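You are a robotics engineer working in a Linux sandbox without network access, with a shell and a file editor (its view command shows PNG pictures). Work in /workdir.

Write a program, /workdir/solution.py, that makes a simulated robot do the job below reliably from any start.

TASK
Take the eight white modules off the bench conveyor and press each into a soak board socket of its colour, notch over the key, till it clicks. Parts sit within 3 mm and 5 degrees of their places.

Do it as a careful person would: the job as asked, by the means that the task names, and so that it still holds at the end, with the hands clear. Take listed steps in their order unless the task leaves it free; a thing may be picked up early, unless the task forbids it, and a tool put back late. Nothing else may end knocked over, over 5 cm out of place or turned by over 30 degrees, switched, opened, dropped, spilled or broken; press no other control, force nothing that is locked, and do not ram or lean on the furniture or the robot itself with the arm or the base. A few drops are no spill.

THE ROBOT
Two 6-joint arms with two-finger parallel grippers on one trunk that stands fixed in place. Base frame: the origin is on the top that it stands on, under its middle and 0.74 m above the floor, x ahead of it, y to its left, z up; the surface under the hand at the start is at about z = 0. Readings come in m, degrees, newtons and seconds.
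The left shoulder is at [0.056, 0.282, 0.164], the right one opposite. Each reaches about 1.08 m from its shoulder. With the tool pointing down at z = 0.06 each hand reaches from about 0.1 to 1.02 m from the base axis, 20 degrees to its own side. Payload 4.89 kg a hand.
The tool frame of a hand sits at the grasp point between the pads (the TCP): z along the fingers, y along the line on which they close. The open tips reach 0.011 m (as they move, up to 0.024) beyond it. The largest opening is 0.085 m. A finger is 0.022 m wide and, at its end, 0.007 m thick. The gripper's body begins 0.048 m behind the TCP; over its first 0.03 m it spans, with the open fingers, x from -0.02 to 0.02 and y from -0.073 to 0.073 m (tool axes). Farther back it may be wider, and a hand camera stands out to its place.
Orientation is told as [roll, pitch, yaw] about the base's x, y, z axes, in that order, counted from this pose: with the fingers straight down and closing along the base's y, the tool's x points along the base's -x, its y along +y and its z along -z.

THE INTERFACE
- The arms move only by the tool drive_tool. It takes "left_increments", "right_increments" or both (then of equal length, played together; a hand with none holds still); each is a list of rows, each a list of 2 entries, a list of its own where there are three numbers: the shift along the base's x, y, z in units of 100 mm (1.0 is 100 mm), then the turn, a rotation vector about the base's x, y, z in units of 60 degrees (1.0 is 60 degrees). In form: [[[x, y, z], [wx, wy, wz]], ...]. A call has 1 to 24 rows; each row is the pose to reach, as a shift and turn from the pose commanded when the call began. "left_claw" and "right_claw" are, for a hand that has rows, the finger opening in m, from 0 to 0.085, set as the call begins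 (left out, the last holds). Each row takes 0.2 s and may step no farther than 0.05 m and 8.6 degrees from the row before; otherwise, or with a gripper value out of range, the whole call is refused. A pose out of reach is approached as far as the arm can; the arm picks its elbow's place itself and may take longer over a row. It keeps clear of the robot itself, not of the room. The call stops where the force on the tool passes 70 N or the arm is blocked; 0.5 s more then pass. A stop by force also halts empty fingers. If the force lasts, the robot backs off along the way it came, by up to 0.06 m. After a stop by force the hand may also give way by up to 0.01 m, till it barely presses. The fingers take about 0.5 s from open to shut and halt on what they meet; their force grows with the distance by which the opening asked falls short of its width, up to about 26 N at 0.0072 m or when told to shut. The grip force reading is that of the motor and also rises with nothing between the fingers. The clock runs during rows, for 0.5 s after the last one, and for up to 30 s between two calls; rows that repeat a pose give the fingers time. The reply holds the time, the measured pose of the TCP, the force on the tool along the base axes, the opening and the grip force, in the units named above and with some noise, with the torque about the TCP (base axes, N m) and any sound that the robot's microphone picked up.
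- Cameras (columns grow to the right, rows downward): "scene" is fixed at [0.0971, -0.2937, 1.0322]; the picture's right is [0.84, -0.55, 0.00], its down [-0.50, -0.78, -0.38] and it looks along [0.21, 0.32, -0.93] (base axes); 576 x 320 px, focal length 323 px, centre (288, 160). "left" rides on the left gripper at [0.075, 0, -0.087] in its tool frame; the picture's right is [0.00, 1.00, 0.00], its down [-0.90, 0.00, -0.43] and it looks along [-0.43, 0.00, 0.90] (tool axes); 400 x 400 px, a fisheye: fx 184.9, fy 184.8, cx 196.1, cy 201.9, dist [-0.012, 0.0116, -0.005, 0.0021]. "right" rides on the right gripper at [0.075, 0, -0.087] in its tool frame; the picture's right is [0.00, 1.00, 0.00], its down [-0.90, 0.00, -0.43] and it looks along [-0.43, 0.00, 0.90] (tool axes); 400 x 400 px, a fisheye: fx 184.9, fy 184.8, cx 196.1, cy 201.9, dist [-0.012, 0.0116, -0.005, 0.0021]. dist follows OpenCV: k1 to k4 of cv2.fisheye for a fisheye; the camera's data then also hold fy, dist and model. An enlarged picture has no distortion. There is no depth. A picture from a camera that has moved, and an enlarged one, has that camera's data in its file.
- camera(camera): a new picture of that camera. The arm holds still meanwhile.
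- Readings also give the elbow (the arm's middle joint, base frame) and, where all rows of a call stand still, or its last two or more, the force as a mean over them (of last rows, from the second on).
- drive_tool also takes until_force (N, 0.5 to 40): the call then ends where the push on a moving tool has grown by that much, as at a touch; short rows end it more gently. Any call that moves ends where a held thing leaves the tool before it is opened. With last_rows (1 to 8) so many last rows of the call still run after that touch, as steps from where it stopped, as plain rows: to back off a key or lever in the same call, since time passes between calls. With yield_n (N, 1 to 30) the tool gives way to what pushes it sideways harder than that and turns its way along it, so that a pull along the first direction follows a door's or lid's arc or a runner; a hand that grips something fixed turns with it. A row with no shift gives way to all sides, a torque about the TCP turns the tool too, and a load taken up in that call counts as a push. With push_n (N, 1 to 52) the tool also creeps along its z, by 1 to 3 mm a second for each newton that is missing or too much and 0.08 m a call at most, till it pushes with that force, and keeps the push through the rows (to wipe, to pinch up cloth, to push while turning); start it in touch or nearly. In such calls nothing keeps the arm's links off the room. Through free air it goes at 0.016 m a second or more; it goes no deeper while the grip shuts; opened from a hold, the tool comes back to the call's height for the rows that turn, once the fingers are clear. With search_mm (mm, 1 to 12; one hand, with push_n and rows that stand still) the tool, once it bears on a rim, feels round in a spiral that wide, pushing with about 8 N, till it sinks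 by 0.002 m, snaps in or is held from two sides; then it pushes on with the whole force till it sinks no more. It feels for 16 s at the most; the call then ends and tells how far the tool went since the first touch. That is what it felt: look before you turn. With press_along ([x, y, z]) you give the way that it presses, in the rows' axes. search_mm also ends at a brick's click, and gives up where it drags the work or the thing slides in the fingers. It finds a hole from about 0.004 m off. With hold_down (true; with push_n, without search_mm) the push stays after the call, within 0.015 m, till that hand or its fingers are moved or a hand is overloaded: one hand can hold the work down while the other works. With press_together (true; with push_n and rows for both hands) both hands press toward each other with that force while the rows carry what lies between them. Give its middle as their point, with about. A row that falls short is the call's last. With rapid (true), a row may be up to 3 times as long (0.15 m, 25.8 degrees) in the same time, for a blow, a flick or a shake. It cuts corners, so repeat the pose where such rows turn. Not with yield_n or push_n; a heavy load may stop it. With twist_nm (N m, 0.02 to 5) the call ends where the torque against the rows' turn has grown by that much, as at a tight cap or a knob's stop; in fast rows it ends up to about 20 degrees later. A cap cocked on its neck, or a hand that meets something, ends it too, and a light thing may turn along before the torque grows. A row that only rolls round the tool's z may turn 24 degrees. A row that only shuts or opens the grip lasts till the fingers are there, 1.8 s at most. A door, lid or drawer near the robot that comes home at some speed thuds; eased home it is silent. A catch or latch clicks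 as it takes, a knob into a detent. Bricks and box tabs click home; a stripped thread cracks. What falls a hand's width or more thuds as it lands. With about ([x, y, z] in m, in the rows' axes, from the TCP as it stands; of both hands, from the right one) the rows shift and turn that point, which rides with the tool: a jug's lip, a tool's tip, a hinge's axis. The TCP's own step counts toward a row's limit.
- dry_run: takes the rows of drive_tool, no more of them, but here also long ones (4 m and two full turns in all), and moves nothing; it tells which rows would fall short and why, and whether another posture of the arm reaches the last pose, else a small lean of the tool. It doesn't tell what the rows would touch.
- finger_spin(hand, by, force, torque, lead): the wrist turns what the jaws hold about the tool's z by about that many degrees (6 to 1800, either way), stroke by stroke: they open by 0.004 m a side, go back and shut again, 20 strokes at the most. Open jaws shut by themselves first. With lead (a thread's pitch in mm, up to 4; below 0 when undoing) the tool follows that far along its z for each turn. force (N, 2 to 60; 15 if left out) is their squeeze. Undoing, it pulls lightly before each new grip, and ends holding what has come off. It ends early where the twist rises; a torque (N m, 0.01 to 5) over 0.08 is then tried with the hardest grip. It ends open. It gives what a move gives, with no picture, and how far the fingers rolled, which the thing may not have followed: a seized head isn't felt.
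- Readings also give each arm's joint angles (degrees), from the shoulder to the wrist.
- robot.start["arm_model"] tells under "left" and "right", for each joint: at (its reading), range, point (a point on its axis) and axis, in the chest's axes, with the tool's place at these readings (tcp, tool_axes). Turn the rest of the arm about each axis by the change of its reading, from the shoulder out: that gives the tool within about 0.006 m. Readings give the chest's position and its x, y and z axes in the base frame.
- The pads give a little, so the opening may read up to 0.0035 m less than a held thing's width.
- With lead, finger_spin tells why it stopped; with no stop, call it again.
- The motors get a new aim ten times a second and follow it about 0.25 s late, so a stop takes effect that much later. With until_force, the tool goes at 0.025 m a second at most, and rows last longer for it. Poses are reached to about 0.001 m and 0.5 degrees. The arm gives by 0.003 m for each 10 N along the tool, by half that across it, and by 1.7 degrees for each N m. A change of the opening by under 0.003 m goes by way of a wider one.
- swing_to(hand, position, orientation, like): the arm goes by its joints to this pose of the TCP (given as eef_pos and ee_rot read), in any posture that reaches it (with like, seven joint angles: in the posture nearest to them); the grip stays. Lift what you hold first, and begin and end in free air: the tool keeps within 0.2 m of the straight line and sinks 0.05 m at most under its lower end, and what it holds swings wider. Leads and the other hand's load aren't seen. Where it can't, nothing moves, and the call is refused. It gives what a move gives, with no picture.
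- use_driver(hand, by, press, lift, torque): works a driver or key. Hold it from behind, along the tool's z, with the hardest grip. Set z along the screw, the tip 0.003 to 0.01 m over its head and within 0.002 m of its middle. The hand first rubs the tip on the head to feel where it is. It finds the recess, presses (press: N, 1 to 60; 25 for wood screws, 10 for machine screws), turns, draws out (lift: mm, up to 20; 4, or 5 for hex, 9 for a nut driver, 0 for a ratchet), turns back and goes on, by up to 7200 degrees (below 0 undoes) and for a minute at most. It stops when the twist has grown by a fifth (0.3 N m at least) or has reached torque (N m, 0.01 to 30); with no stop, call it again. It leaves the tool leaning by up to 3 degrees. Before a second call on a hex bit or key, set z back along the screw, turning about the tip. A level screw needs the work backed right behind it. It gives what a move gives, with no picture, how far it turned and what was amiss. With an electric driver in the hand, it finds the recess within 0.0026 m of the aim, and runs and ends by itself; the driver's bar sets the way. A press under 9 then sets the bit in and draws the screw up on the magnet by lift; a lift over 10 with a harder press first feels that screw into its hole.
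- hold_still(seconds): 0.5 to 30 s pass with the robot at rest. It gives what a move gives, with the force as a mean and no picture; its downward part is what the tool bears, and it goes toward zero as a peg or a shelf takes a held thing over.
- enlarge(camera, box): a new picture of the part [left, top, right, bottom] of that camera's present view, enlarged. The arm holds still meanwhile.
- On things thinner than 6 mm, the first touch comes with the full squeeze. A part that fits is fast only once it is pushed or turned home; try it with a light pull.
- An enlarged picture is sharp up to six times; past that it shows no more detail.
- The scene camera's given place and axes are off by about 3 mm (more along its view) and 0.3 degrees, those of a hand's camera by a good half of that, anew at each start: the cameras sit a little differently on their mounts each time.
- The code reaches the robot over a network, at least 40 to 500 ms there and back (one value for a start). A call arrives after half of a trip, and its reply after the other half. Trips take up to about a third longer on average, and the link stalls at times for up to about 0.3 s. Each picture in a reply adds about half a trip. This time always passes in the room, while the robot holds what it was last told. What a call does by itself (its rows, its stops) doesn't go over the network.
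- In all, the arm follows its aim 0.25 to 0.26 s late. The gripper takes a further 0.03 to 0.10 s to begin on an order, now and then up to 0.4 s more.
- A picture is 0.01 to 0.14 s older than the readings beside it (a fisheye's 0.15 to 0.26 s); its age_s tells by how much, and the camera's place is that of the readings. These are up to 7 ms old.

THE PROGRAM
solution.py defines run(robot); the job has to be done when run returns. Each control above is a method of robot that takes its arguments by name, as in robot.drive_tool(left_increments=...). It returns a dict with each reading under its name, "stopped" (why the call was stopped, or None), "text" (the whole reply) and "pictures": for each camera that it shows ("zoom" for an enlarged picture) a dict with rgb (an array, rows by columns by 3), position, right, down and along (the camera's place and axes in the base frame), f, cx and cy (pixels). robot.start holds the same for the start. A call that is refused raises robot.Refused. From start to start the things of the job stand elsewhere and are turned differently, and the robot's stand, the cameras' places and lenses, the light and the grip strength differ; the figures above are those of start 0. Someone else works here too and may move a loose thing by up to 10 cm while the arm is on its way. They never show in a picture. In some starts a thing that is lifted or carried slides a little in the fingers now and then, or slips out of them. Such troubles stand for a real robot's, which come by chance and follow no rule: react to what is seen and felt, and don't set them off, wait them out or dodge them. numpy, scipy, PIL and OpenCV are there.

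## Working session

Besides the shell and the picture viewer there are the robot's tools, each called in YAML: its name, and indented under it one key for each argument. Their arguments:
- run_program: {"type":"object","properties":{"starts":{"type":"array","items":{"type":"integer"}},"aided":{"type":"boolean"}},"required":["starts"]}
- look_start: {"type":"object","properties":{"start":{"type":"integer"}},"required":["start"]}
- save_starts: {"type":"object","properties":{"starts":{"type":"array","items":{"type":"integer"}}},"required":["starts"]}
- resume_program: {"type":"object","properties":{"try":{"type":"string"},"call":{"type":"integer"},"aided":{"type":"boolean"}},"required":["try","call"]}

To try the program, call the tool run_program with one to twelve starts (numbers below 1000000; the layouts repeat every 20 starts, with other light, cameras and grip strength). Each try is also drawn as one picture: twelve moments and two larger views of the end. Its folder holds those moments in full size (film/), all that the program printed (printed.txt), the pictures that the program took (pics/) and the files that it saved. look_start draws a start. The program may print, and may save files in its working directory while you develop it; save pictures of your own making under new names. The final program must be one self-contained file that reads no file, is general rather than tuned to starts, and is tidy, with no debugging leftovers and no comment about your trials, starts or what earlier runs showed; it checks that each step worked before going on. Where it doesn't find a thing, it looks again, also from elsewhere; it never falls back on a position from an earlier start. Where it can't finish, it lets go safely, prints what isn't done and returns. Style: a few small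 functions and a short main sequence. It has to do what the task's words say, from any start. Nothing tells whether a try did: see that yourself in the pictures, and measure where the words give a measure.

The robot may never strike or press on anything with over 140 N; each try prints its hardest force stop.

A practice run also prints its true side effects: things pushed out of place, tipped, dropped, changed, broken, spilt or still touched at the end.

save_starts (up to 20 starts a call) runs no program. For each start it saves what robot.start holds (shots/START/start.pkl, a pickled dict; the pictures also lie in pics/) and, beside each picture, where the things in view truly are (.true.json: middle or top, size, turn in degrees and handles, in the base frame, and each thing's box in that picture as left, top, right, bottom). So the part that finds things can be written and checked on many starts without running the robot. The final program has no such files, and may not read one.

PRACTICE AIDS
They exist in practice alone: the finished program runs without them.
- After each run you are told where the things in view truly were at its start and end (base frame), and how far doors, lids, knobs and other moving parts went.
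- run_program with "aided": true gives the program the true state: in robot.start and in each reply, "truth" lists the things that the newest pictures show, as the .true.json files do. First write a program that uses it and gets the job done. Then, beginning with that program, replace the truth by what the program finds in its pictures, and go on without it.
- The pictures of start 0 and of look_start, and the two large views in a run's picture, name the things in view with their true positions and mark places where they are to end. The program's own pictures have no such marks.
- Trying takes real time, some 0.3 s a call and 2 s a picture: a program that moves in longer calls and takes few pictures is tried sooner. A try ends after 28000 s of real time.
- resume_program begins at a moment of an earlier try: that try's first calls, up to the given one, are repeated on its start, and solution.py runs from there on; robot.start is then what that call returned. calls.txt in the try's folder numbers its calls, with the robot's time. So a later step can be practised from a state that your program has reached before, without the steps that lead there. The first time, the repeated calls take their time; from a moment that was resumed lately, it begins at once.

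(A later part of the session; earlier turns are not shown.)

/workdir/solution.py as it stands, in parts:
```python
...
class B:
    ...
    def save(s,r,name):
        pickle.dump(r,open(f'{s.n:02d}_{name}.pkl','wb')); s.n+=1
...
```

run_program:
  starts: [0]
  aided: true

```text
start 0: the program ran to its end; ended at 23 s after 24 calls; force stops 0; side effects: none; picture: runs/002_start0/film.png
truly, at the start (base frame, m): plug-in module middle [0.33, 0.1, 0.062], turned 1.0 degrees; plug-in module middle [0.263, 0.266, 0.061], turned -20.0 degrees; plug-in module middle [0.27, 0.035, 0.061], turned -166.0 degrees; plug-in module middle [0.312, 0.353, 0.061], turned 38.0 degrees; plug-in module middle [0.345, 0.037, 0.063], turned -33.0 degrees; plug-in module middle [0.241, 0.371, 0.061], turned -104.0 degrees; plug-in module middle [0.283, 0.201, 0.061], turned -15.0 degrees; plug-in module middle [0.252, 0.112, 0.061], turned -93.0 degrees; leaflet middle [0.558, -0.008, 0.133], turned -70.0 degrees
truly, at the end (base frame, m): plug-in module middle [0.33, 0.1, 0.062], turned 1.0 degrees; plug-in module middle [0.263, 0.266, 0.061], turned -20.0 degrees; plug-in module middle [0.27, 0.035, 0.061], turned -166.0 degrees; plug-in module middle [0.312, 0.353, 0.061], turned 38.0 degrees; plug-in module middle [0.345, 0.037, 0.063], turned -33.0 degrees; plug-in module middle [0.241, 0.371, 0.061], turned -104.0 degrees; plug-in module middle [0.283, 0.201, 0.061], turned -15.0 degrees; plug-in module middle [0.252, 0.112, 0.061], turned -93.0 degrees; leaflet middle [0.558, -0.008, 0.133], turned -70.0 degrees
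les: [14.0, -15.5, 0.0, 122.2, 106.8, 90.0, 14.0]
right_elbow: [-0.0494, -0.4412, 0.5741]
left joints allow a turn about the tool's z of: [190.0, -150.0]
chest position: [0.0, -0.0001, 0.164]
chest axes: [[1.0, 0.0, 0.0], [0.0, 1.0, 0.0], [0.0, 0.0, 1.0]]
[]
t: 14.9
left_eef_pos: [0.3287, 0.2005, 0.1298]
left_ee_rot: [0.0, 0.0, 0.0]
left_force: [-0.9, 0.1, 0.6]
left_torque: [-0.02, 0.03, -0.03]
left_gripper_width: 0.0853
left_grip_force: 0.1
left_joint angles: [16.5, -15.9, 0.0, 136.7, 120.8, 90.0, 16.5]
left_elbow: [-0.0555, 0.4453, 0.5723]
right_eef_pos: [0.3326, -0.1988, 0.089]
right_ee_rot: [-0.1, 0.0, 0.0]
right_force: [0.2, 1.0, 0.5]
right_torque: [0.01, -0.02, 0.01]
right_gripper_width: 0.0851
right_grip_force: 0.1
right_joint angles: [16.7, -10.4, 0.0, 140.2, 129.7, 90.1, 16.7]
right_elbow: [-0.0133, -0.435, 0.5832]
right joints allow a turn about the tool's z of: [150.0, -190.0]
chest position: [0.0, -0.0001, 0.164]
chest axes: [[1.0, 0.0, 0.0], [0.0, 1.0, 0.0], [0.0, 0.0, 1.0]]
[]
t: 19.8
left_eef_pos: [0.3287, 0.2006, 0.1297]
left_ee_rot: [0.0, 0.0, 0.0]
left_force: [-0.1, 0.3, 0.1]
left_torque: [-0.03, -0.04, 0.0]
left_gripper_width: 0.0853
left_grip_force: 0.1
left_joint angles: [16.5, -15.9, 0.0, 136.7, 120.8, 90.0, 16.5]
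left_elbow: [-0.0555, 0.4453, 0.5723]
right_eef_pos: [0.3292, -0.1997, 0.3026]
right_ee_rot: [0.1, -0.2, 0.0]
right_force: [0.2, -0.7, -0.4]
right_torque: [0.0, -0.02, 0.01]
right_gripper_width: 0.0851
right_grip_force: 0.1
right_joint angles: [16.6, -23.9, 0.0, 115.1, 91.4, 90.0, 16.6]
right_elbow: [-0.1058, -0.4686, 0.5512]
right joints allow a turn about the tool's z of: [150.0, -190.0]
chest position: [0.0, -0.0001, 0.164]
chest axes: [[1.0, 0.0, 0.0], [0.0, 1.0, 0.0], [0.0, 0.0, 1.0]]
[]
t: 21.4
left_eef_pos: [0.3286, 0.2005, 0.1297]
left_ee_rot: [0.0, 0.0, 0.0]
left_force: [-1.2, -0.1, 0.0]
left_torque: [0.02, 0.0, 0.01]
left_gripper_width: 0.0853
left_grip_force: 0.1
left_joint angles: [16.5, -15.9, 0.0, 136.7, 120.8, 90.0, 16.5]
left_elbow: [-0.0555, 0.4453, 0.5723]
right_eef_pos: [0.3347, -0.0975, 0.2988]
right_ee_rot: [0.0, -24.5, 19.9]
right_force: [-0.9, 0.2, 1.1]
right_torque: [0.0, 0.0, 0.0]
right_gripper_width: 0.0851
right_grip_force: 0.2
right_joint angles: [34.8, -22.6, 0.0, 124.0, 125.2, 96.2, 13.6]
right_elbow: [-0.0802, -0.5065, 0.5579]
right joints allow a turn about the tool's z of: [160.0, -180.0]
chest position: [0.0, -0.0001, 0.164]
chest axes: [[1.0, 0.0, 0.0], [0.0, 1.0, 0.0], [0.0, 0.0, 1.0]]
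[]
```

```bash
cd /workdir/runs/002_start0; ls . pics; cat calls.txt; grep -v -E "^(left|right|chest)" printed.txt | cut -c1-600 | head -80
```

```text
.:
00_leaf.pkl
01_left.pkl
02_leftz.pkl
03_right.pkl
04_rightz.pkl
05_left.pkl
06_leftz.pkl
07_leftz.pkl
08_right.pkl
09_rightz.pkl
10_rightz.pkl
11_right.pkl
12_z.pkl
13_scene.pkl
calls.txt
film
film.png
pics
printed.txt
solution.py

pics:
000_left.json
000_left.png
000_right.json
000_right.png
000_scene.json
000_scene.png
001_zoom.json
001_zoom.png
009_left.json
009_left.png
011_zoom.json
011_zoom.png
012_right.json
012_right.png
013_zoom.json
013_zoom.png
016_left.json
016_left.png
018_zoom.json
018_zoom.png
019_zoom.json
019_zoom.png
020_right.json
020_right.png
021_zoom.json
021_zoom.png
022_zoom.json
022_zoom.png
026_right.json
026_right.png
027_zoom.json
027_zoom.png
028_scene.json
028_scene.png
1 0.2 s enlarge
2 1.8 s drive_tool
3 3.0 s drive_tool
4 5.0 s drive_tool
5 6.7 s drive_tool
6 8.3 s drive_tool
7 9.9 s drive_tool
8 10.2 s camera
9 10.7 s enlarge
10 11.2 s camera
11 11.7 s enlarge
12 13.3 s drive_tool
13 14.9 s drive_tool
14 15.2 s camera
15 15.7 s enlarge
16 16.2 s enlarge
17 16.7 s camera
18 17.2 s enlarge
19 17.7 s enlarge
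20 19.8 s drive_tool
21 21.4 s drive_tool
22 21.8 s camera
23 22.2 s enlarge
24 22.7 s camera
2.13 times; it has an f, cx and cy of its own dict_keys(['position', 'right', 'down', 'along', 'f', 'cx', 'cy', 'age_s', 'rgb'])
t: 1.8
[]
t: 3.0
[]
t: 5.0
[]
t: 6.7
[]
t: 8.3
[]
t: 9.9
[]
taken
{'position': array([0.3027, 0.2489, 0.3057]), 'right': array([-1.4e-03,  1.0e+00,  2.0e-04]), 'down': array([0.9029, 0.0012, 0.4299]), 'along': array([ 4.299e-01,  9.000e-04, -9.029e-01]), 'f': 93.2, 'cx': 199.8, 'cy': 199.8, 'age_s': 0.194} (400, 400, 3)
taken
{'position': array([ 0.3032, -0.2023,  0.3066]), 'right': array([-1.5e-03,  1.0e+00,  7.0e-04]), 'down': array([0.903 , 0.001 , 0.4296]), 'along': array([ 0.4296,  0.0012, -0.903 ]), 'f': 93.2, 'cx': 199.8, 'cy': 199.8, 'age_s': 0.202} (400, 400, 3)
t: 13.3
[]
t: 14.9
[]
t: 19.8
[]
t: 21.4
[]
```

View /workdir/runs/002_start0/film.png

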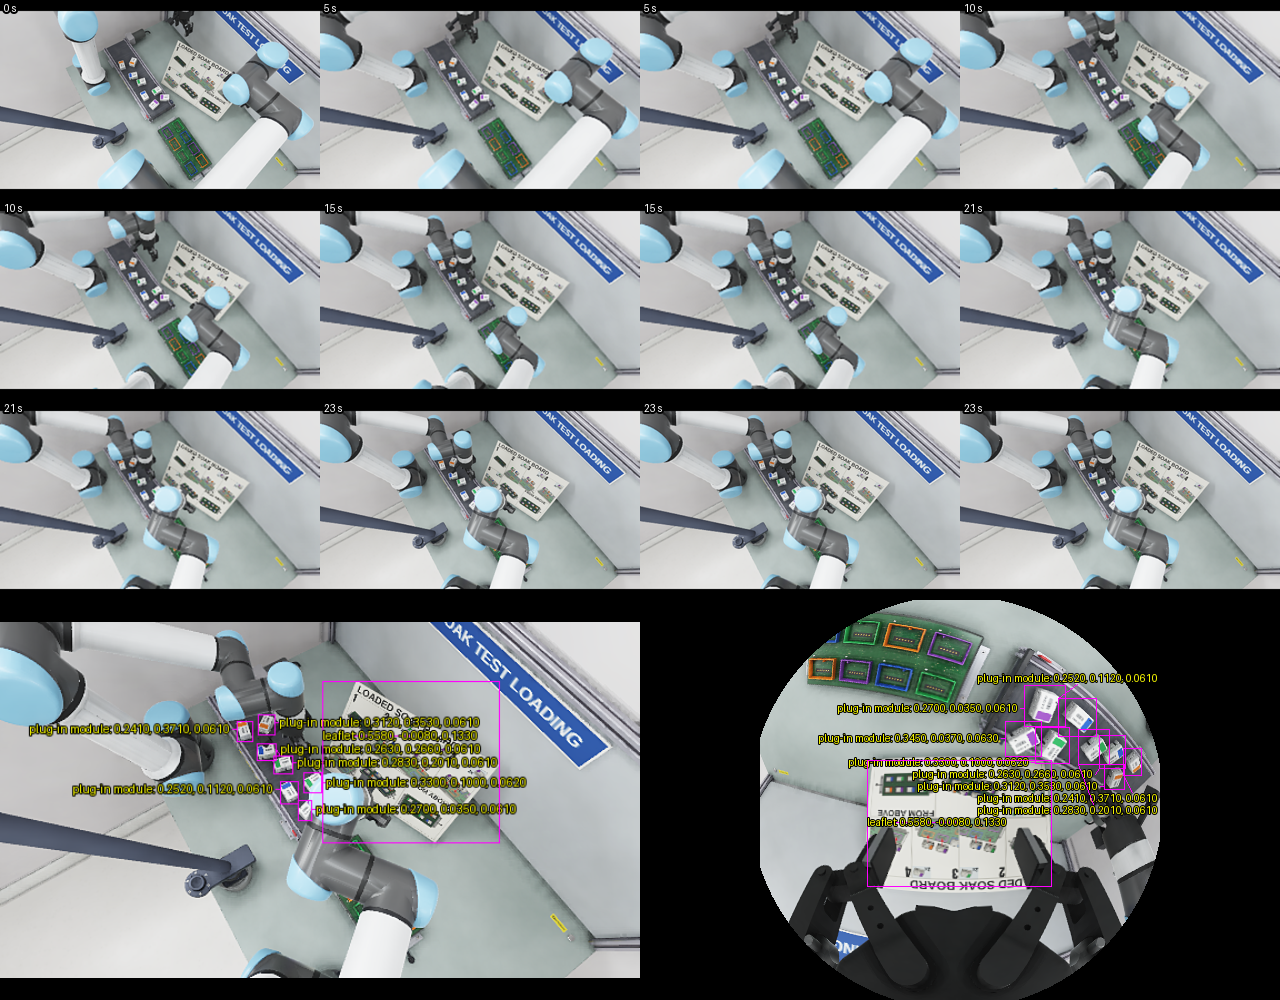

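```bash
cd /workdir; cat > mont.py <<'EOF'
import sys
from PIL import Image
out,cols,sc=sys.argv[1],int(sys.argv[2]),float(sys.argv[3])
ims=[Image.open(f).convert('RGB') for f in sys.argv[4:]]
ims=[i.resize((int(i.width*sc),int(i.height*sc)),Image.BICUBIC) for i in ims]
w=max(i.width for i in ims);h=max(i.height for i in ims)
M=Image.new('RGB',(w*cols,h*((len(ims)+cols-1)//cols)))
for k,i in enumerate(ims): M.paste(i,((k%cols)*w,(k//cols)*h))
M.save(out)
EOF
P=runs/002_start0/pics; python3 mont.py v/a.png 3 1.5 $P/009_left.png $P/011_zoom.png $P/016_left.png $P/018_zoom.png $P/019_zoom.png $P/027_zoom.png;  python3 mont.py v/b.png 3 1.5 $P/012_right.png $P/013_zoom.png $P/020_right.png $P/021_zoom.png $P/022_zoom.png $P/001_zoom.png; for f in $P/*zoom.json; do echo $f; cat $f; echo; done; python3 -c "
import pickle
print(pickle.load(open('runs/002_start0/07_leftz.pkl','rb'))['text'])
print(pickle.load(open('runs/002_start0/07_leftz.pkl','rb')).keys())
print(pickle.load(open('runs/002_start0/08_right.pkl','rb')).keys())
print(pickle.load(open('runs/002_start0/08_right.pkl','rb'))['truth'])
"
```

```text
runs/002_start0/pics/001_zoom.json
{"position": [0.0971, -0.2937, 1.0322], "right": [0.838, -0.5457, 0.0], "down": [-0.5048, -0.7752, -0.3797], "along": [0.2072, 0.3182, -0.9251], "f": 689.5, "cx": 145.1, "cy": 234.7, "age_s": 0.043}
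runs/002_start0/pics/011_zoom.json
{"position": [0.3027, 0.2489, 0.3057], "right": [-0.0014, 1.0, 0.0002], "down": [0.9029, 0.0012, 0.4299], "along": [0.4299, 0.0009, -0.9029], "f": 93.2, "cx": 199.8, "cy": 199.8, "age_s": 0.194}
runs/002_start0/pics/013_zoom.json
{"position": [0.3032, -0.2023, 0.3066], "right": [-0.0015, 1.0, 0.0007], "down": [0.903, 0.001, 0.4296], "along": [0.4296, 0.0012, -0.903], "f": 93.2, "cx": 199.8, "cy": 199.8, "age_s": 0.202}
runs/002_start0/pics/018_zoom.json
{"position": [0.2538, 0.2018, 0.2171], "right": [-0.0011, 1.0, 0.0004], "down": [0.9029, 0.0009, 0.4299], "along": [0.4299, 0.0007, -0.9029], "f": 288.6, "cx": 189.0, "cy": 325.9, "age_s": 0.202}
runs/002_start0/pics/019_zoom.json
{"position": [0.2538, 0.2018, 0.2171], "right": [-0.0011, 1.0, 0.0003], "down": [0.9029, 0.0009, 0.4299], "along": [0.4299, 0.0007, -0.9029], "f": 636.3, "cx": 183.4, "cy": 406.2, "age_s": 0.174}
runs/002_start0/pics/021_zoom.json
{"position": [0.2569, -0.1991, 0.1774], "right": [-0.0011, 1.0, 0.0008], "down": [0.903, 0.0006, 0.4296], "along": [0.4296, 0.0011, -0.903], "f": 288.6, "cx": 189.0, "cy": 325.9, "age_s": 0.202}
runs/002_start0/pics/022_zoom.json
{"position": [0.2569, -0.1991, 0.1774], "right": [-0.0011, 1.0, 0.0008], "down": [0.903, 0.0006, 0.4297], "along": [0.4297, 0.0011, -0.903], "f": 636.3, "cx": 183.4, "cy": 406.2, "age_s": 0.217}
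runs/002_start0/pics/027_zoom.json
{"position": [0.2358, -0.1333, 0.3471], "right": [-0.3411, 0.94, 0.0033], "down": [0.6047, 0.2168, 0.7664], "along": [0.7196, 0.2633, -0.6424], "f": 192.3, "cx": 151.6, "cy": 301.9, "age_s": 0.21}
3.44 times; it has an f, cx and cy of its own
dict_keys(['stopped', 'text', '3.44 times; it has an f, cx and cy of its own', 'truth', 'pictures'])
dict_keys(['stopped', 'text', 'taken', 'truth', 'pictures'])
[{'name': 'plug-in module', 'centre': [0.33, 0.1, 0.062], 'size': [0.052, 0.034, 0.026], 'yaw': 1.0, 'tilt': 2, 'foot_top_z': [0.048, 0.076]}, {'name': 'plug-in module', 'centre': [0.263, 0.266, 0.061], 'size': [0.052, 0.034, 0.026], 'yaw': -20.0, 'tilt': 0, 'foot_top_z': [0.048, 0.074]}, {'name': 'plug-in module', 'centre': [0.27, 0.035, 0.061], 'size': [0.052, 0.034, 0.026], 'yaw': -166.0, 'tilt': 0, 'foot_top_z': [0.048, 0.074]}, {'name': 'plug-in module', 'centre': [0.312, 0.353, 0.061], 'size': [0.052, 0.034, 0.026], 'yaw': 38.0, 'tilt': 0, 'foot_top_z': [0.048, 0.074]}, {'name': 'plug-in module', 'centre': [0.345, 0.037, 0.063], 'size': [0.052, 0.034, 0.026], 'yaw': -33.0, 'tilt': 3, 'foot_top_z': [0.048, 0.077]}, {'name': 'plug-in module', 'centre': [0.241, 0.371, 0.061], 'size': [0.052, 0.034, 0.026], 'yaw': -104.0, 'tilt': 0, 'foot_top_z': [0.048, 0.074]}, {'name': 'plug-in module', 'centre': [0.283, 0.201, 0.061], 'size': [0.052, 0.034, 0.026], 'yaw': -15.0, 'tilt': 0, 'foot_top_z': [0.048, 0.074]}, {'name': 'plug-in module', 'centre': [0.252, 0.112, 0.061], 'size': [0.052, 0.034, 0.026], 'yaw': -93.0, 'tilt': 0, 'foot_top_z': [0.048, 0.074]}, {'name': 'leaflet', 'centre': [0.558, -0.008, 0.133], 'size': [0.42, 0.193, 0.265], 'yaw': -70.0, 'tilt': 0, 'foot_top_z': [0.0, 0.265]}]
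```

View /workdir/v/a.png

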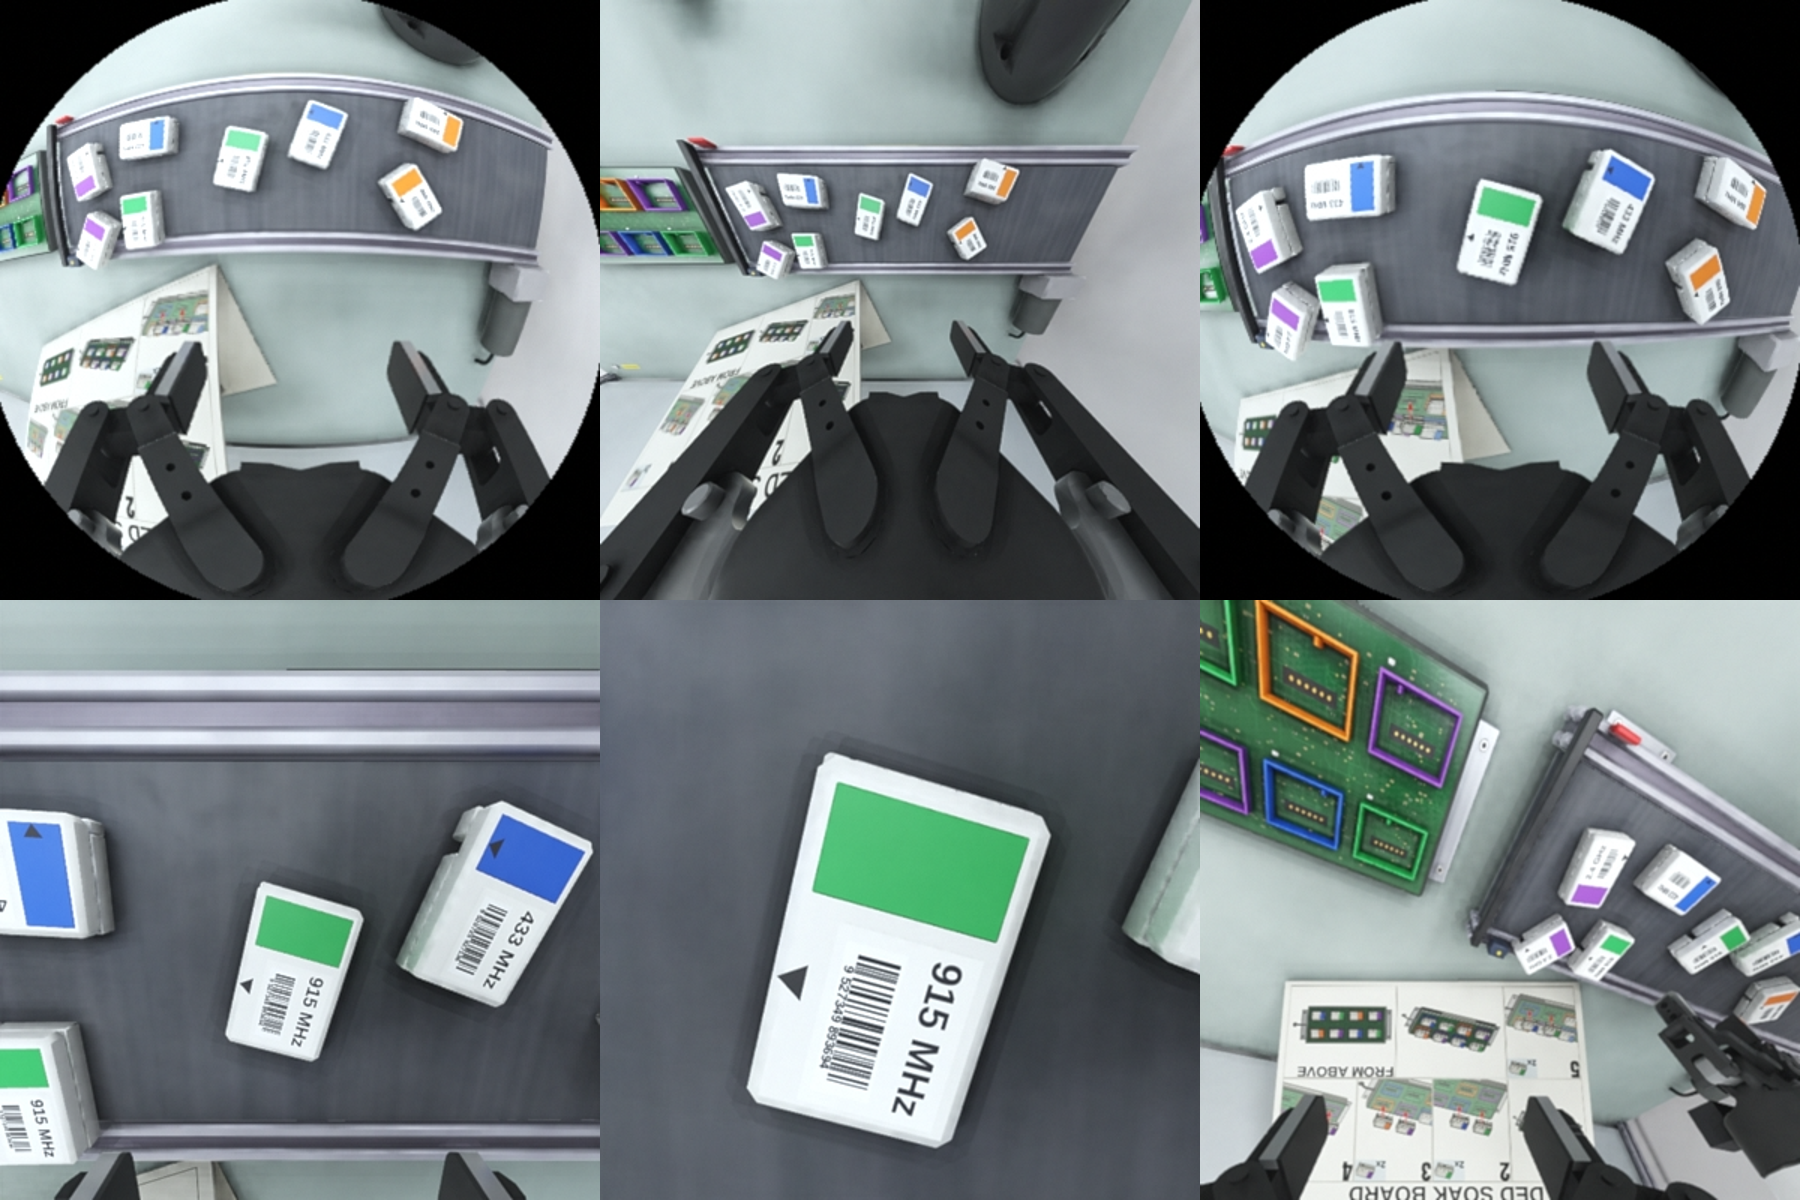

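View /workdir/v/b.png

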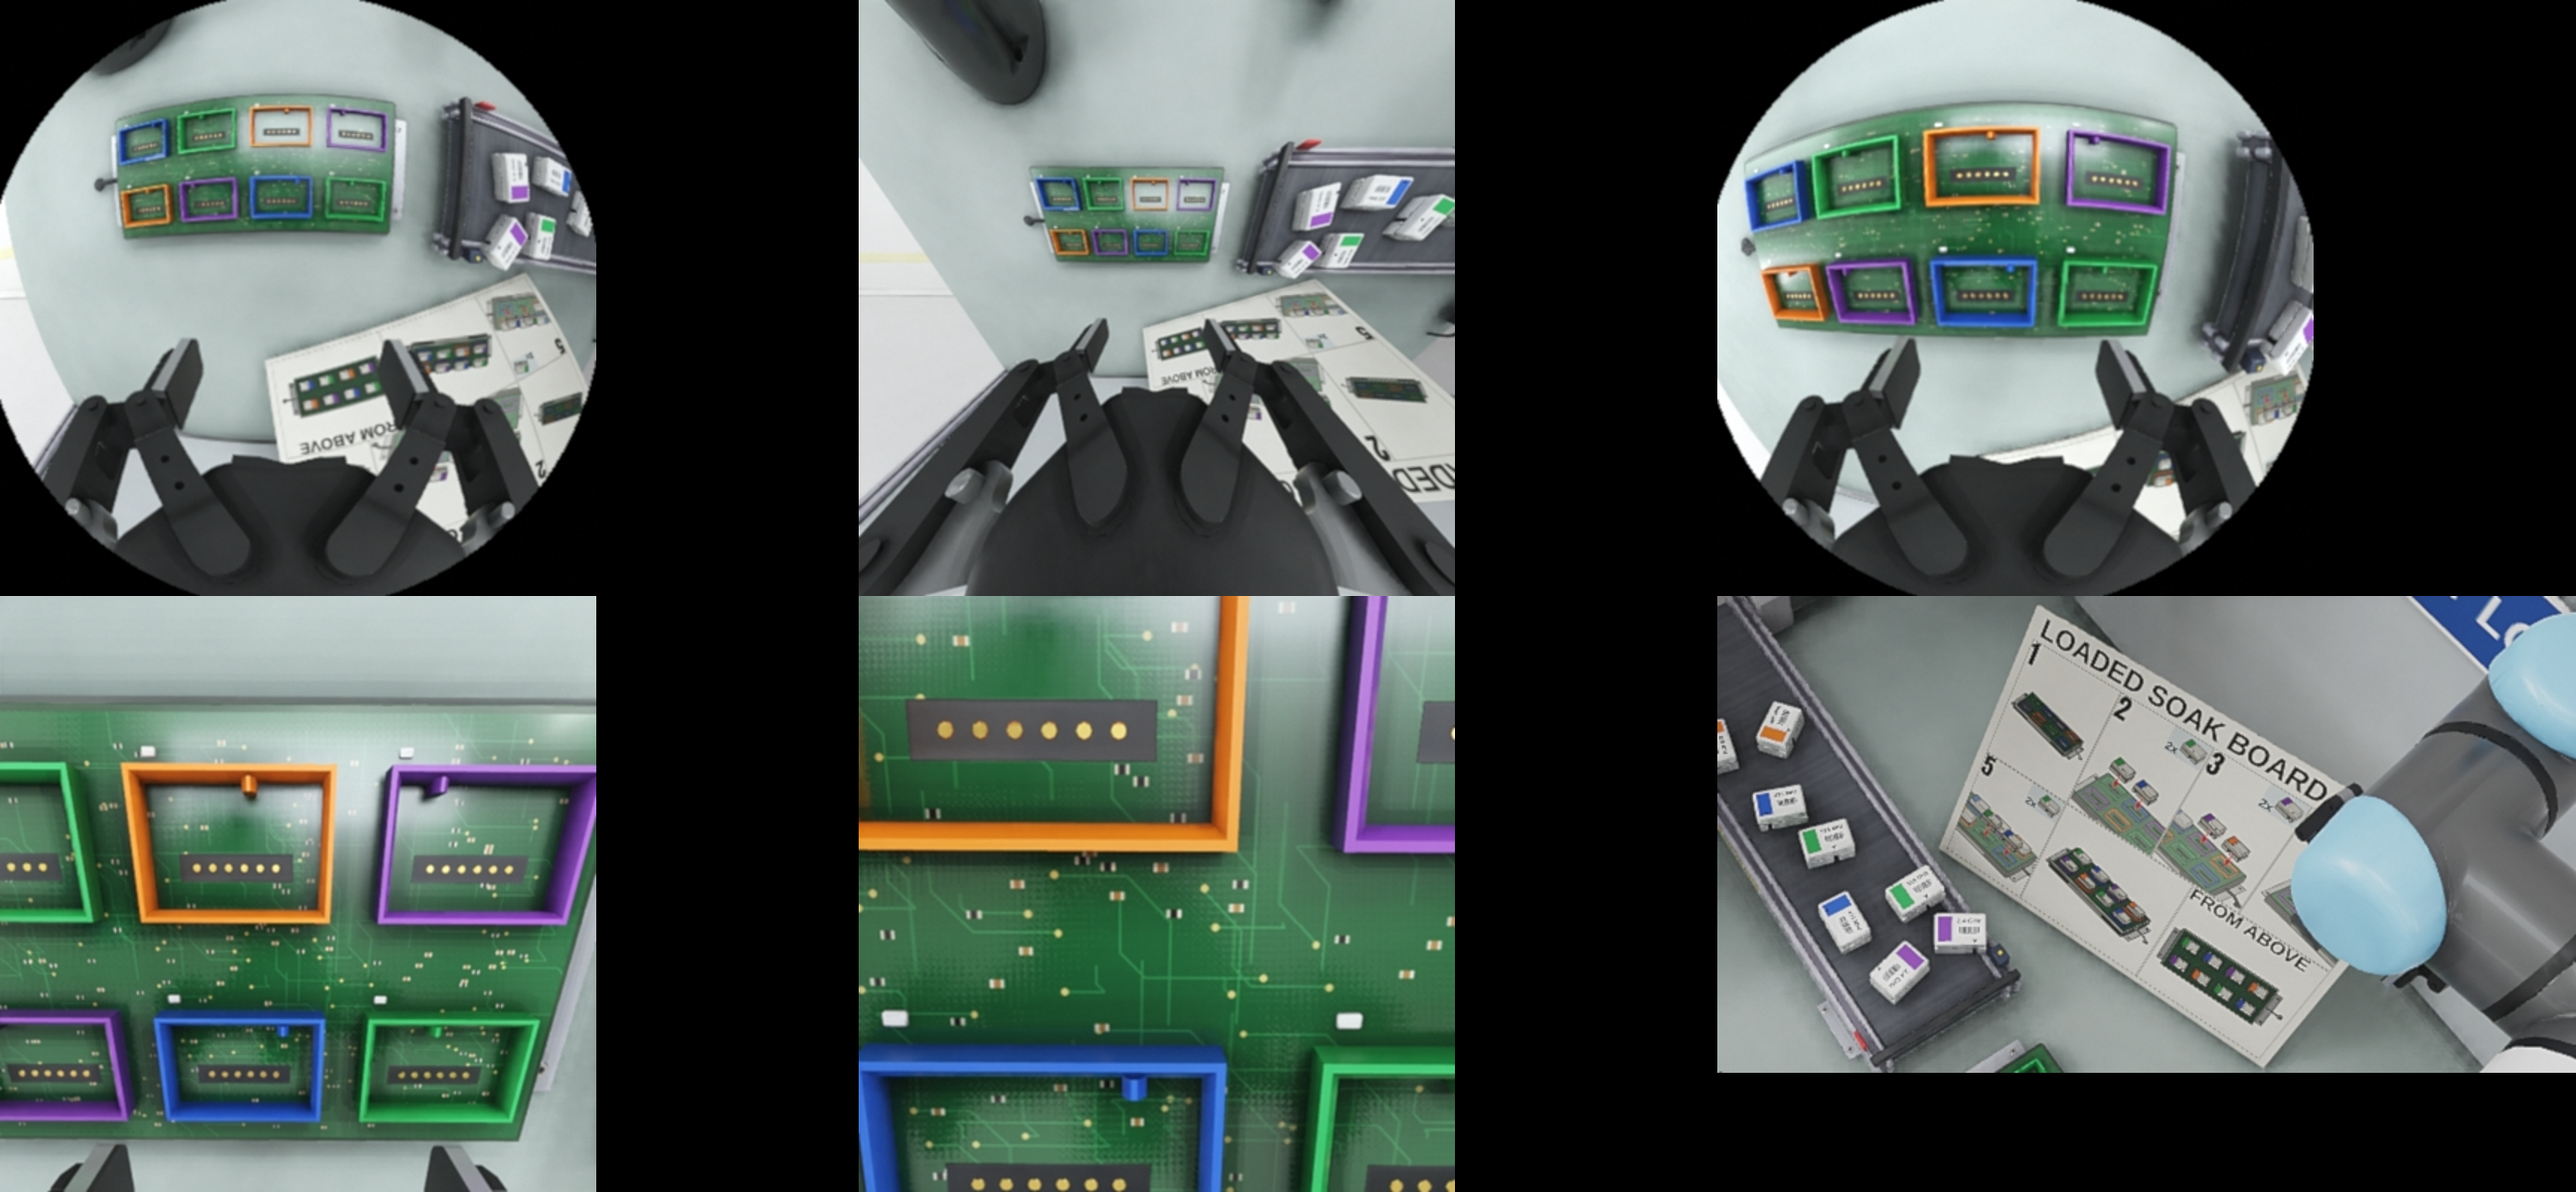

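```bash
cd /workdir; cat > base0.py <<'EOF'
import numpy as np, pickle, cv2
from scipy.spatial.transform import Rotation as Rot
np.set_printoptions(precision=4,suppress=True,linewidth=150)
R0=np.diag([-1.,1,-1])
def pose(r,h): return np.array(r[h+'_eef_pos']), Rot.from_euler('xyz',r[h+'_ee_rot'],degrees=True)
def project(c,P):
    q=(np.asarray(P,float)-c['position'])@np.array([c['right'],c['down'],c['along']]).T
    if 'dist' in c:
        r=np.hypot(q[...,0],q[...,1])+1e-12; t=np.arctan2(r,q[...,2]); k=c['dist']
        s=t*(1+k[0]*t**2+k[1]*t**4+k[2]*t**6+k[3]*t**8)/r
        return np.stack([c['f']*q[...,0]*s+c['cx'],c['fy']*q[...,1]*s+c['cy']],-1)
    return np.stack([c['f']*q[...,0]/q[...,2]+c['cx'],c['f']*q[...,1]/q[...,2]+c['cy']],-1)
class B:
    def __init__(s,robot):
        s.r=robot; s.last=robot.start; s.n=0
        s.cmd={h:pose(s.last,h) for h in('left','right')}
    def rep(s,h):
        r=s.last
        print(f"t={r['t']} {h} p={r[h+'_eef_pos']} rot={r[h+'_ee_rot']} F={r[h+'_force']} T={r[h+'_torque']} w={r[h+'_gripper_width']} g={r[h+'_grip_force']} q={r[h+'_joint angles']} stop={r['stopped']}")
        for l in r['text'].split('\n'):
            if not l.startswith(('t:','left_','right_','chest','left joints','right joints')): print('    >>',l)
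    def go(s,h,p,rpy=(0,0,0),hold=0,step=.04,**kw):
        p0,r0=s.cmd[h]; r1=Rot.from_euler('xyz',rpy,degrees=True); d=np.array(p)-p0; w=(r1*r0.inv()).as_rotvec(degrees=True)
        n=int(max(np.linalg.norm(d)/step,np.linalg.norm(w)/8,1))+1
        rows=[[list(d*10*min(k,n)/n),list(w/60*min(k,n)/n)] for k in range(1,n+1+hold)]
        s.last=s.r.drive_tool(**{h+'_increments':rows},**kw); s.cmd[h]=(np.array(p,float),r1)
        print('go',np.array(p),rpy,kw,'err mm',(pose(s.last,h)[0]-p)*1000); s.rep(h)
    def rel(s,h,rows,**kw):
        s.last=s.r.drive_tool(**{h+'_increments':[[list(np.array(r)*10.),[0,0,0]] for r in rows]},**kw); print('rel',rows[-1],kw); s.rep(h)
        s.cmd[h]=(s.cmd[h][0]+rows[-1],s.cmd[h][1])
    def sync(s,h): s.cmd[h]=pose(s.last,h)
    def save(s,r,name,h=None):
        if h: r=dict(r,pose=(s.last[h+'_eef_pos'],s.last[h+'_ee_rot']))
        pickle.dump(r,open(f'{s.n:02d}_{name}.pkl','wb')); s.n+=1
    def fish(s,h):
        p,r=pose(s.last,h); R=r.as_matrix()@R0; c=dict(s.r.start['pictures'][h])
        c['position']=p+R@[.075,0,-.087]; c['right']=R@[0,1,0]; c['down']=R@[-.903,0,-.43]; c['along']=R@[-.43,0,.903]; return c
    def zoom(s,h,P,rad,name='z'):
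        a=np.linspace(0,2*np.pi,16); uv=project(s.fish(h),np.array(P)+rad*np.c_[np.cos(a),np.sin(a),0*a])
        box=[int(v) for v in np.clip(np.r_[uv.min(0),uv.max(0)],0,400)]
        r=s.r.enlarge(camera=h,box=box); s.save(r,name,h); return r['pictures']['zoom']
    def cam(s,h,name='c'):
        r=s.r.camera(camera=h); s.save(r,name,h if h!='scene' else None); return r['pictures'][h]
EOF
cat > e2.py <<'EOF'
def run(robot):
    b=B(robot)
    for h in('left','right'):
        p=pose(b.last,h)[0]; b.go(h,[p[0],p[1],.36])
    b.go('right',[.35,-.2,.36]); h='right'
    S=np.array([.252,-.198,.03])
    for yaw in (0,90,-90):
        c,s_=np.cos(np.radians(yaw)),np.sin(np.radians(yaw))
        for off,z in ((.075,.09),(0,.09)):
            b.go(h,[S[0]+off*c,S[1]+off*s_,z],[0,0,yaw]) if not(yaw==-90 and off>0) else (b.go(h,[.3,-.2,.12],[0,0,0]),b.go(h,[S[0]+off*c,S[1]+off*s_,z],[0,0,yaw]))
            b.last=robot.hold_still(seconds=1); b.rep(h)
            b.zoom(h,S,.042,'s')
    b.go(h,[.3,-.2,.12],[0,0,0])
    for d in ([.001,0,0],[.001,0,0],[-.001,0,0],[-.001,0,0],[0,.0005,0],[0,.0005,0],[0,-.0005,0],[0,-.0005,0],[0,0,-.001],[0,0,.001]):
        b.go(h,b.cmd[h][0]+d)
    M=np.array([.283,.201,.074])
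    b.go(h,[.3,-.2,.16],[0,0,0])
    for yaw in (0,90,-90):
        c,s_=np.cos(np.radians(yaw)),np.sin(np.radians(yaw))
        b.go(h,[.3,.2,.14],[0,0,0])
        for off,z in ((.075,.12),(0,.12)):
            b.go(h,[M[0]+off*c,M[1]+off*s_,z],[0,0,yaw],hold=2)
            b.zoom(h,M,.036,'m')
    b.go(h,[.3,.1,.14],[0,0,0])
    for hh,pts in (('right',[[.213,.44,.07],[.237,.474,.07],[.329,.485,.07],[.355,.387,.07],[.355,.387,.15],[.213,.44,.15],[.25,-.42,.05],[.25,-.42,.12]]),('left',[[.213,.44,.07],[.237,.474,.07],[.22,.35,.07],[.22,.25,.07]])):
        for p in pts:
            r=robot.dry_run(**{hh+'_increments':[[list((np.array(p)-b.cmd[hh][0])*10),[0,0,0]]]}); print(hh,p,r['text'],list(r))
EOF
cat base0.py e2.py > solution.py
```

```text
(no output)
```

run_program:
  starts: [0]
  aided: true

```text
start 0: the program ran to its end; ended at 82 s after 62 calls; force stops 0; side effects: none; picture: runs/003_start0/film.png
truly, at the start (base frame, m): plug-in module middle [0.33, 0.1, 0.062], turned 1.0 degrees; plug-in module middle [0.263, 0.266, 0.061], turned -20.0 degrees; plug-in module middle [0.27, 0.035, 0.061], turned -166.0 degrees; plug-in module middle [0.312, 0.353, 0.061], turned 38.0 degrees; plug-in module middle [0.345, 0.037, 0.063], turned -33.0 degrees; plug-in module middle [0.241, 0.371, 0.061], turned -104.0 degrees; plug-in module middle [0.283, 0.201, 0.061], turned -15.0 degrees; plug-in module middle [0.252, 0.112, 0.061], turned -93.0 degrees; leaflet middle [0.558, -0.008, 0.133], turned -70.0 degrees
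truly, at the end (base frame, m): plug-in module middle [0.33, 0.1, 0.062], turned 1.0 degrees; plug-in module middle [0.263, 0.266, 0.061], turned -20.0 degrees; plug-in module middle [0.27, 0.035, 0.061], turned -166.0 degrees; plug-in module middle [0.312, 0.353, 0.061], turned 38.0 degrees; plug-in module middle [0.345, 0.037, 0.063], turned -33.0 degrees; plug-in module middle [0.241, 0.371, 0.061], turned -104.0 degrees; plug-in module middle [0.283, 0.201, 0.061], turned -15.0 degrees; plug-in module middle [0.252, 0.112, 0.061], turned -93.0 degrees; leaflet middle [0.558, -0.008, 0.133], turned -70.0 degrees
s; no clear posture reaches the last pose from here; it does with the tool turned by [30.0, 0.0, 0.0] degrees about the base axes) ['stopped', 'text', 'right hand would fall short', 'truth', 'pictures']
right [0.355, 0.387, 0.07] every row is in reach ['stopped', 'text', 'every row is in reach', 'truth', 'pictures']
right [0.355, 0.387, 0.15] every row is in reach ['stopped', 'text', 'every row is in reach', 'truth', 'pictures']
right [0.213, 0.44, 0.15] right hand would fall short: row 1 (row 1: the arm would meet the other arm; short by 0.043 m and 0.0 degrees; another posture of the arm reaches the last pose) ['stopped', 'text', 'right hand would fall short', 'truth', 'pictures']
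right [0.25, -0.42, 0.05] right hand would fall short: row 1 (row 1: the arm would meet the robot's body; short by 0.111 m and 0.0 degrees; no clear posture reaches the last pose from here; it does with the tool turned by [-11.0, 11.0, 0.0] degrees about the base axes) ['stopped', 'text', 'right hand would fall short', 'truth', 'pictures']
right [0.25, -0.42, 0.12] right hand would fall short: row 1 (row 1: the arm would meet the robot's body; short by 0.065 m and 0.0 degrees; no clear posture reaches the last pose from here; it does with the tool turned by [-15.0, 0.0, 0.0] degrees about the base axes) ['stopped', 'text', 'right hand would fall short', 'truth', 'pictures']
left [0.213, 0.44, 0.07] left hand would fall short: row 1 (row 1: the arm would meet the robot's body; short by 0.053 m and 0.0 degrees; no clear posture reaches the last pose from here; it does with the tool turned by [0.0, 30.0, 0.0] degrees about the base axes) ['stopped', 'text', 'left hand would fall short', 'truth', 'pictures']
left [0.237, 0.474, 0.07] left hand would fall short: row 1 (row 1: the arm would meet the robot's body; short by 0.025 m and 0.0 degrees; no clear posture reaches the last pose from here; it does with the tool turned by [-11.0, 11.0, 0.0] degrees about the base axes) ['stopped', 'text', 'left hand would fall short', 'truth', 'pictures']
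left [0.22, 0.35, 0.07] left hand would fall short: row 1 (row 1: the arm would meet the robot's body; short by 0.055 m and 0.0 degrees; no clear posture reaches the last pose from here; it does with the tool turned by [0.0, 30.0, 0.0] degrees about the base axes) ['stopped', 'text', 'left hand would fall short', 'truth', 'pictures']
left [0.22, 0.25, 0.07] every row is in reach ['stopped', 'text', 'every row is in reach', 'truth', 'pictures']
```

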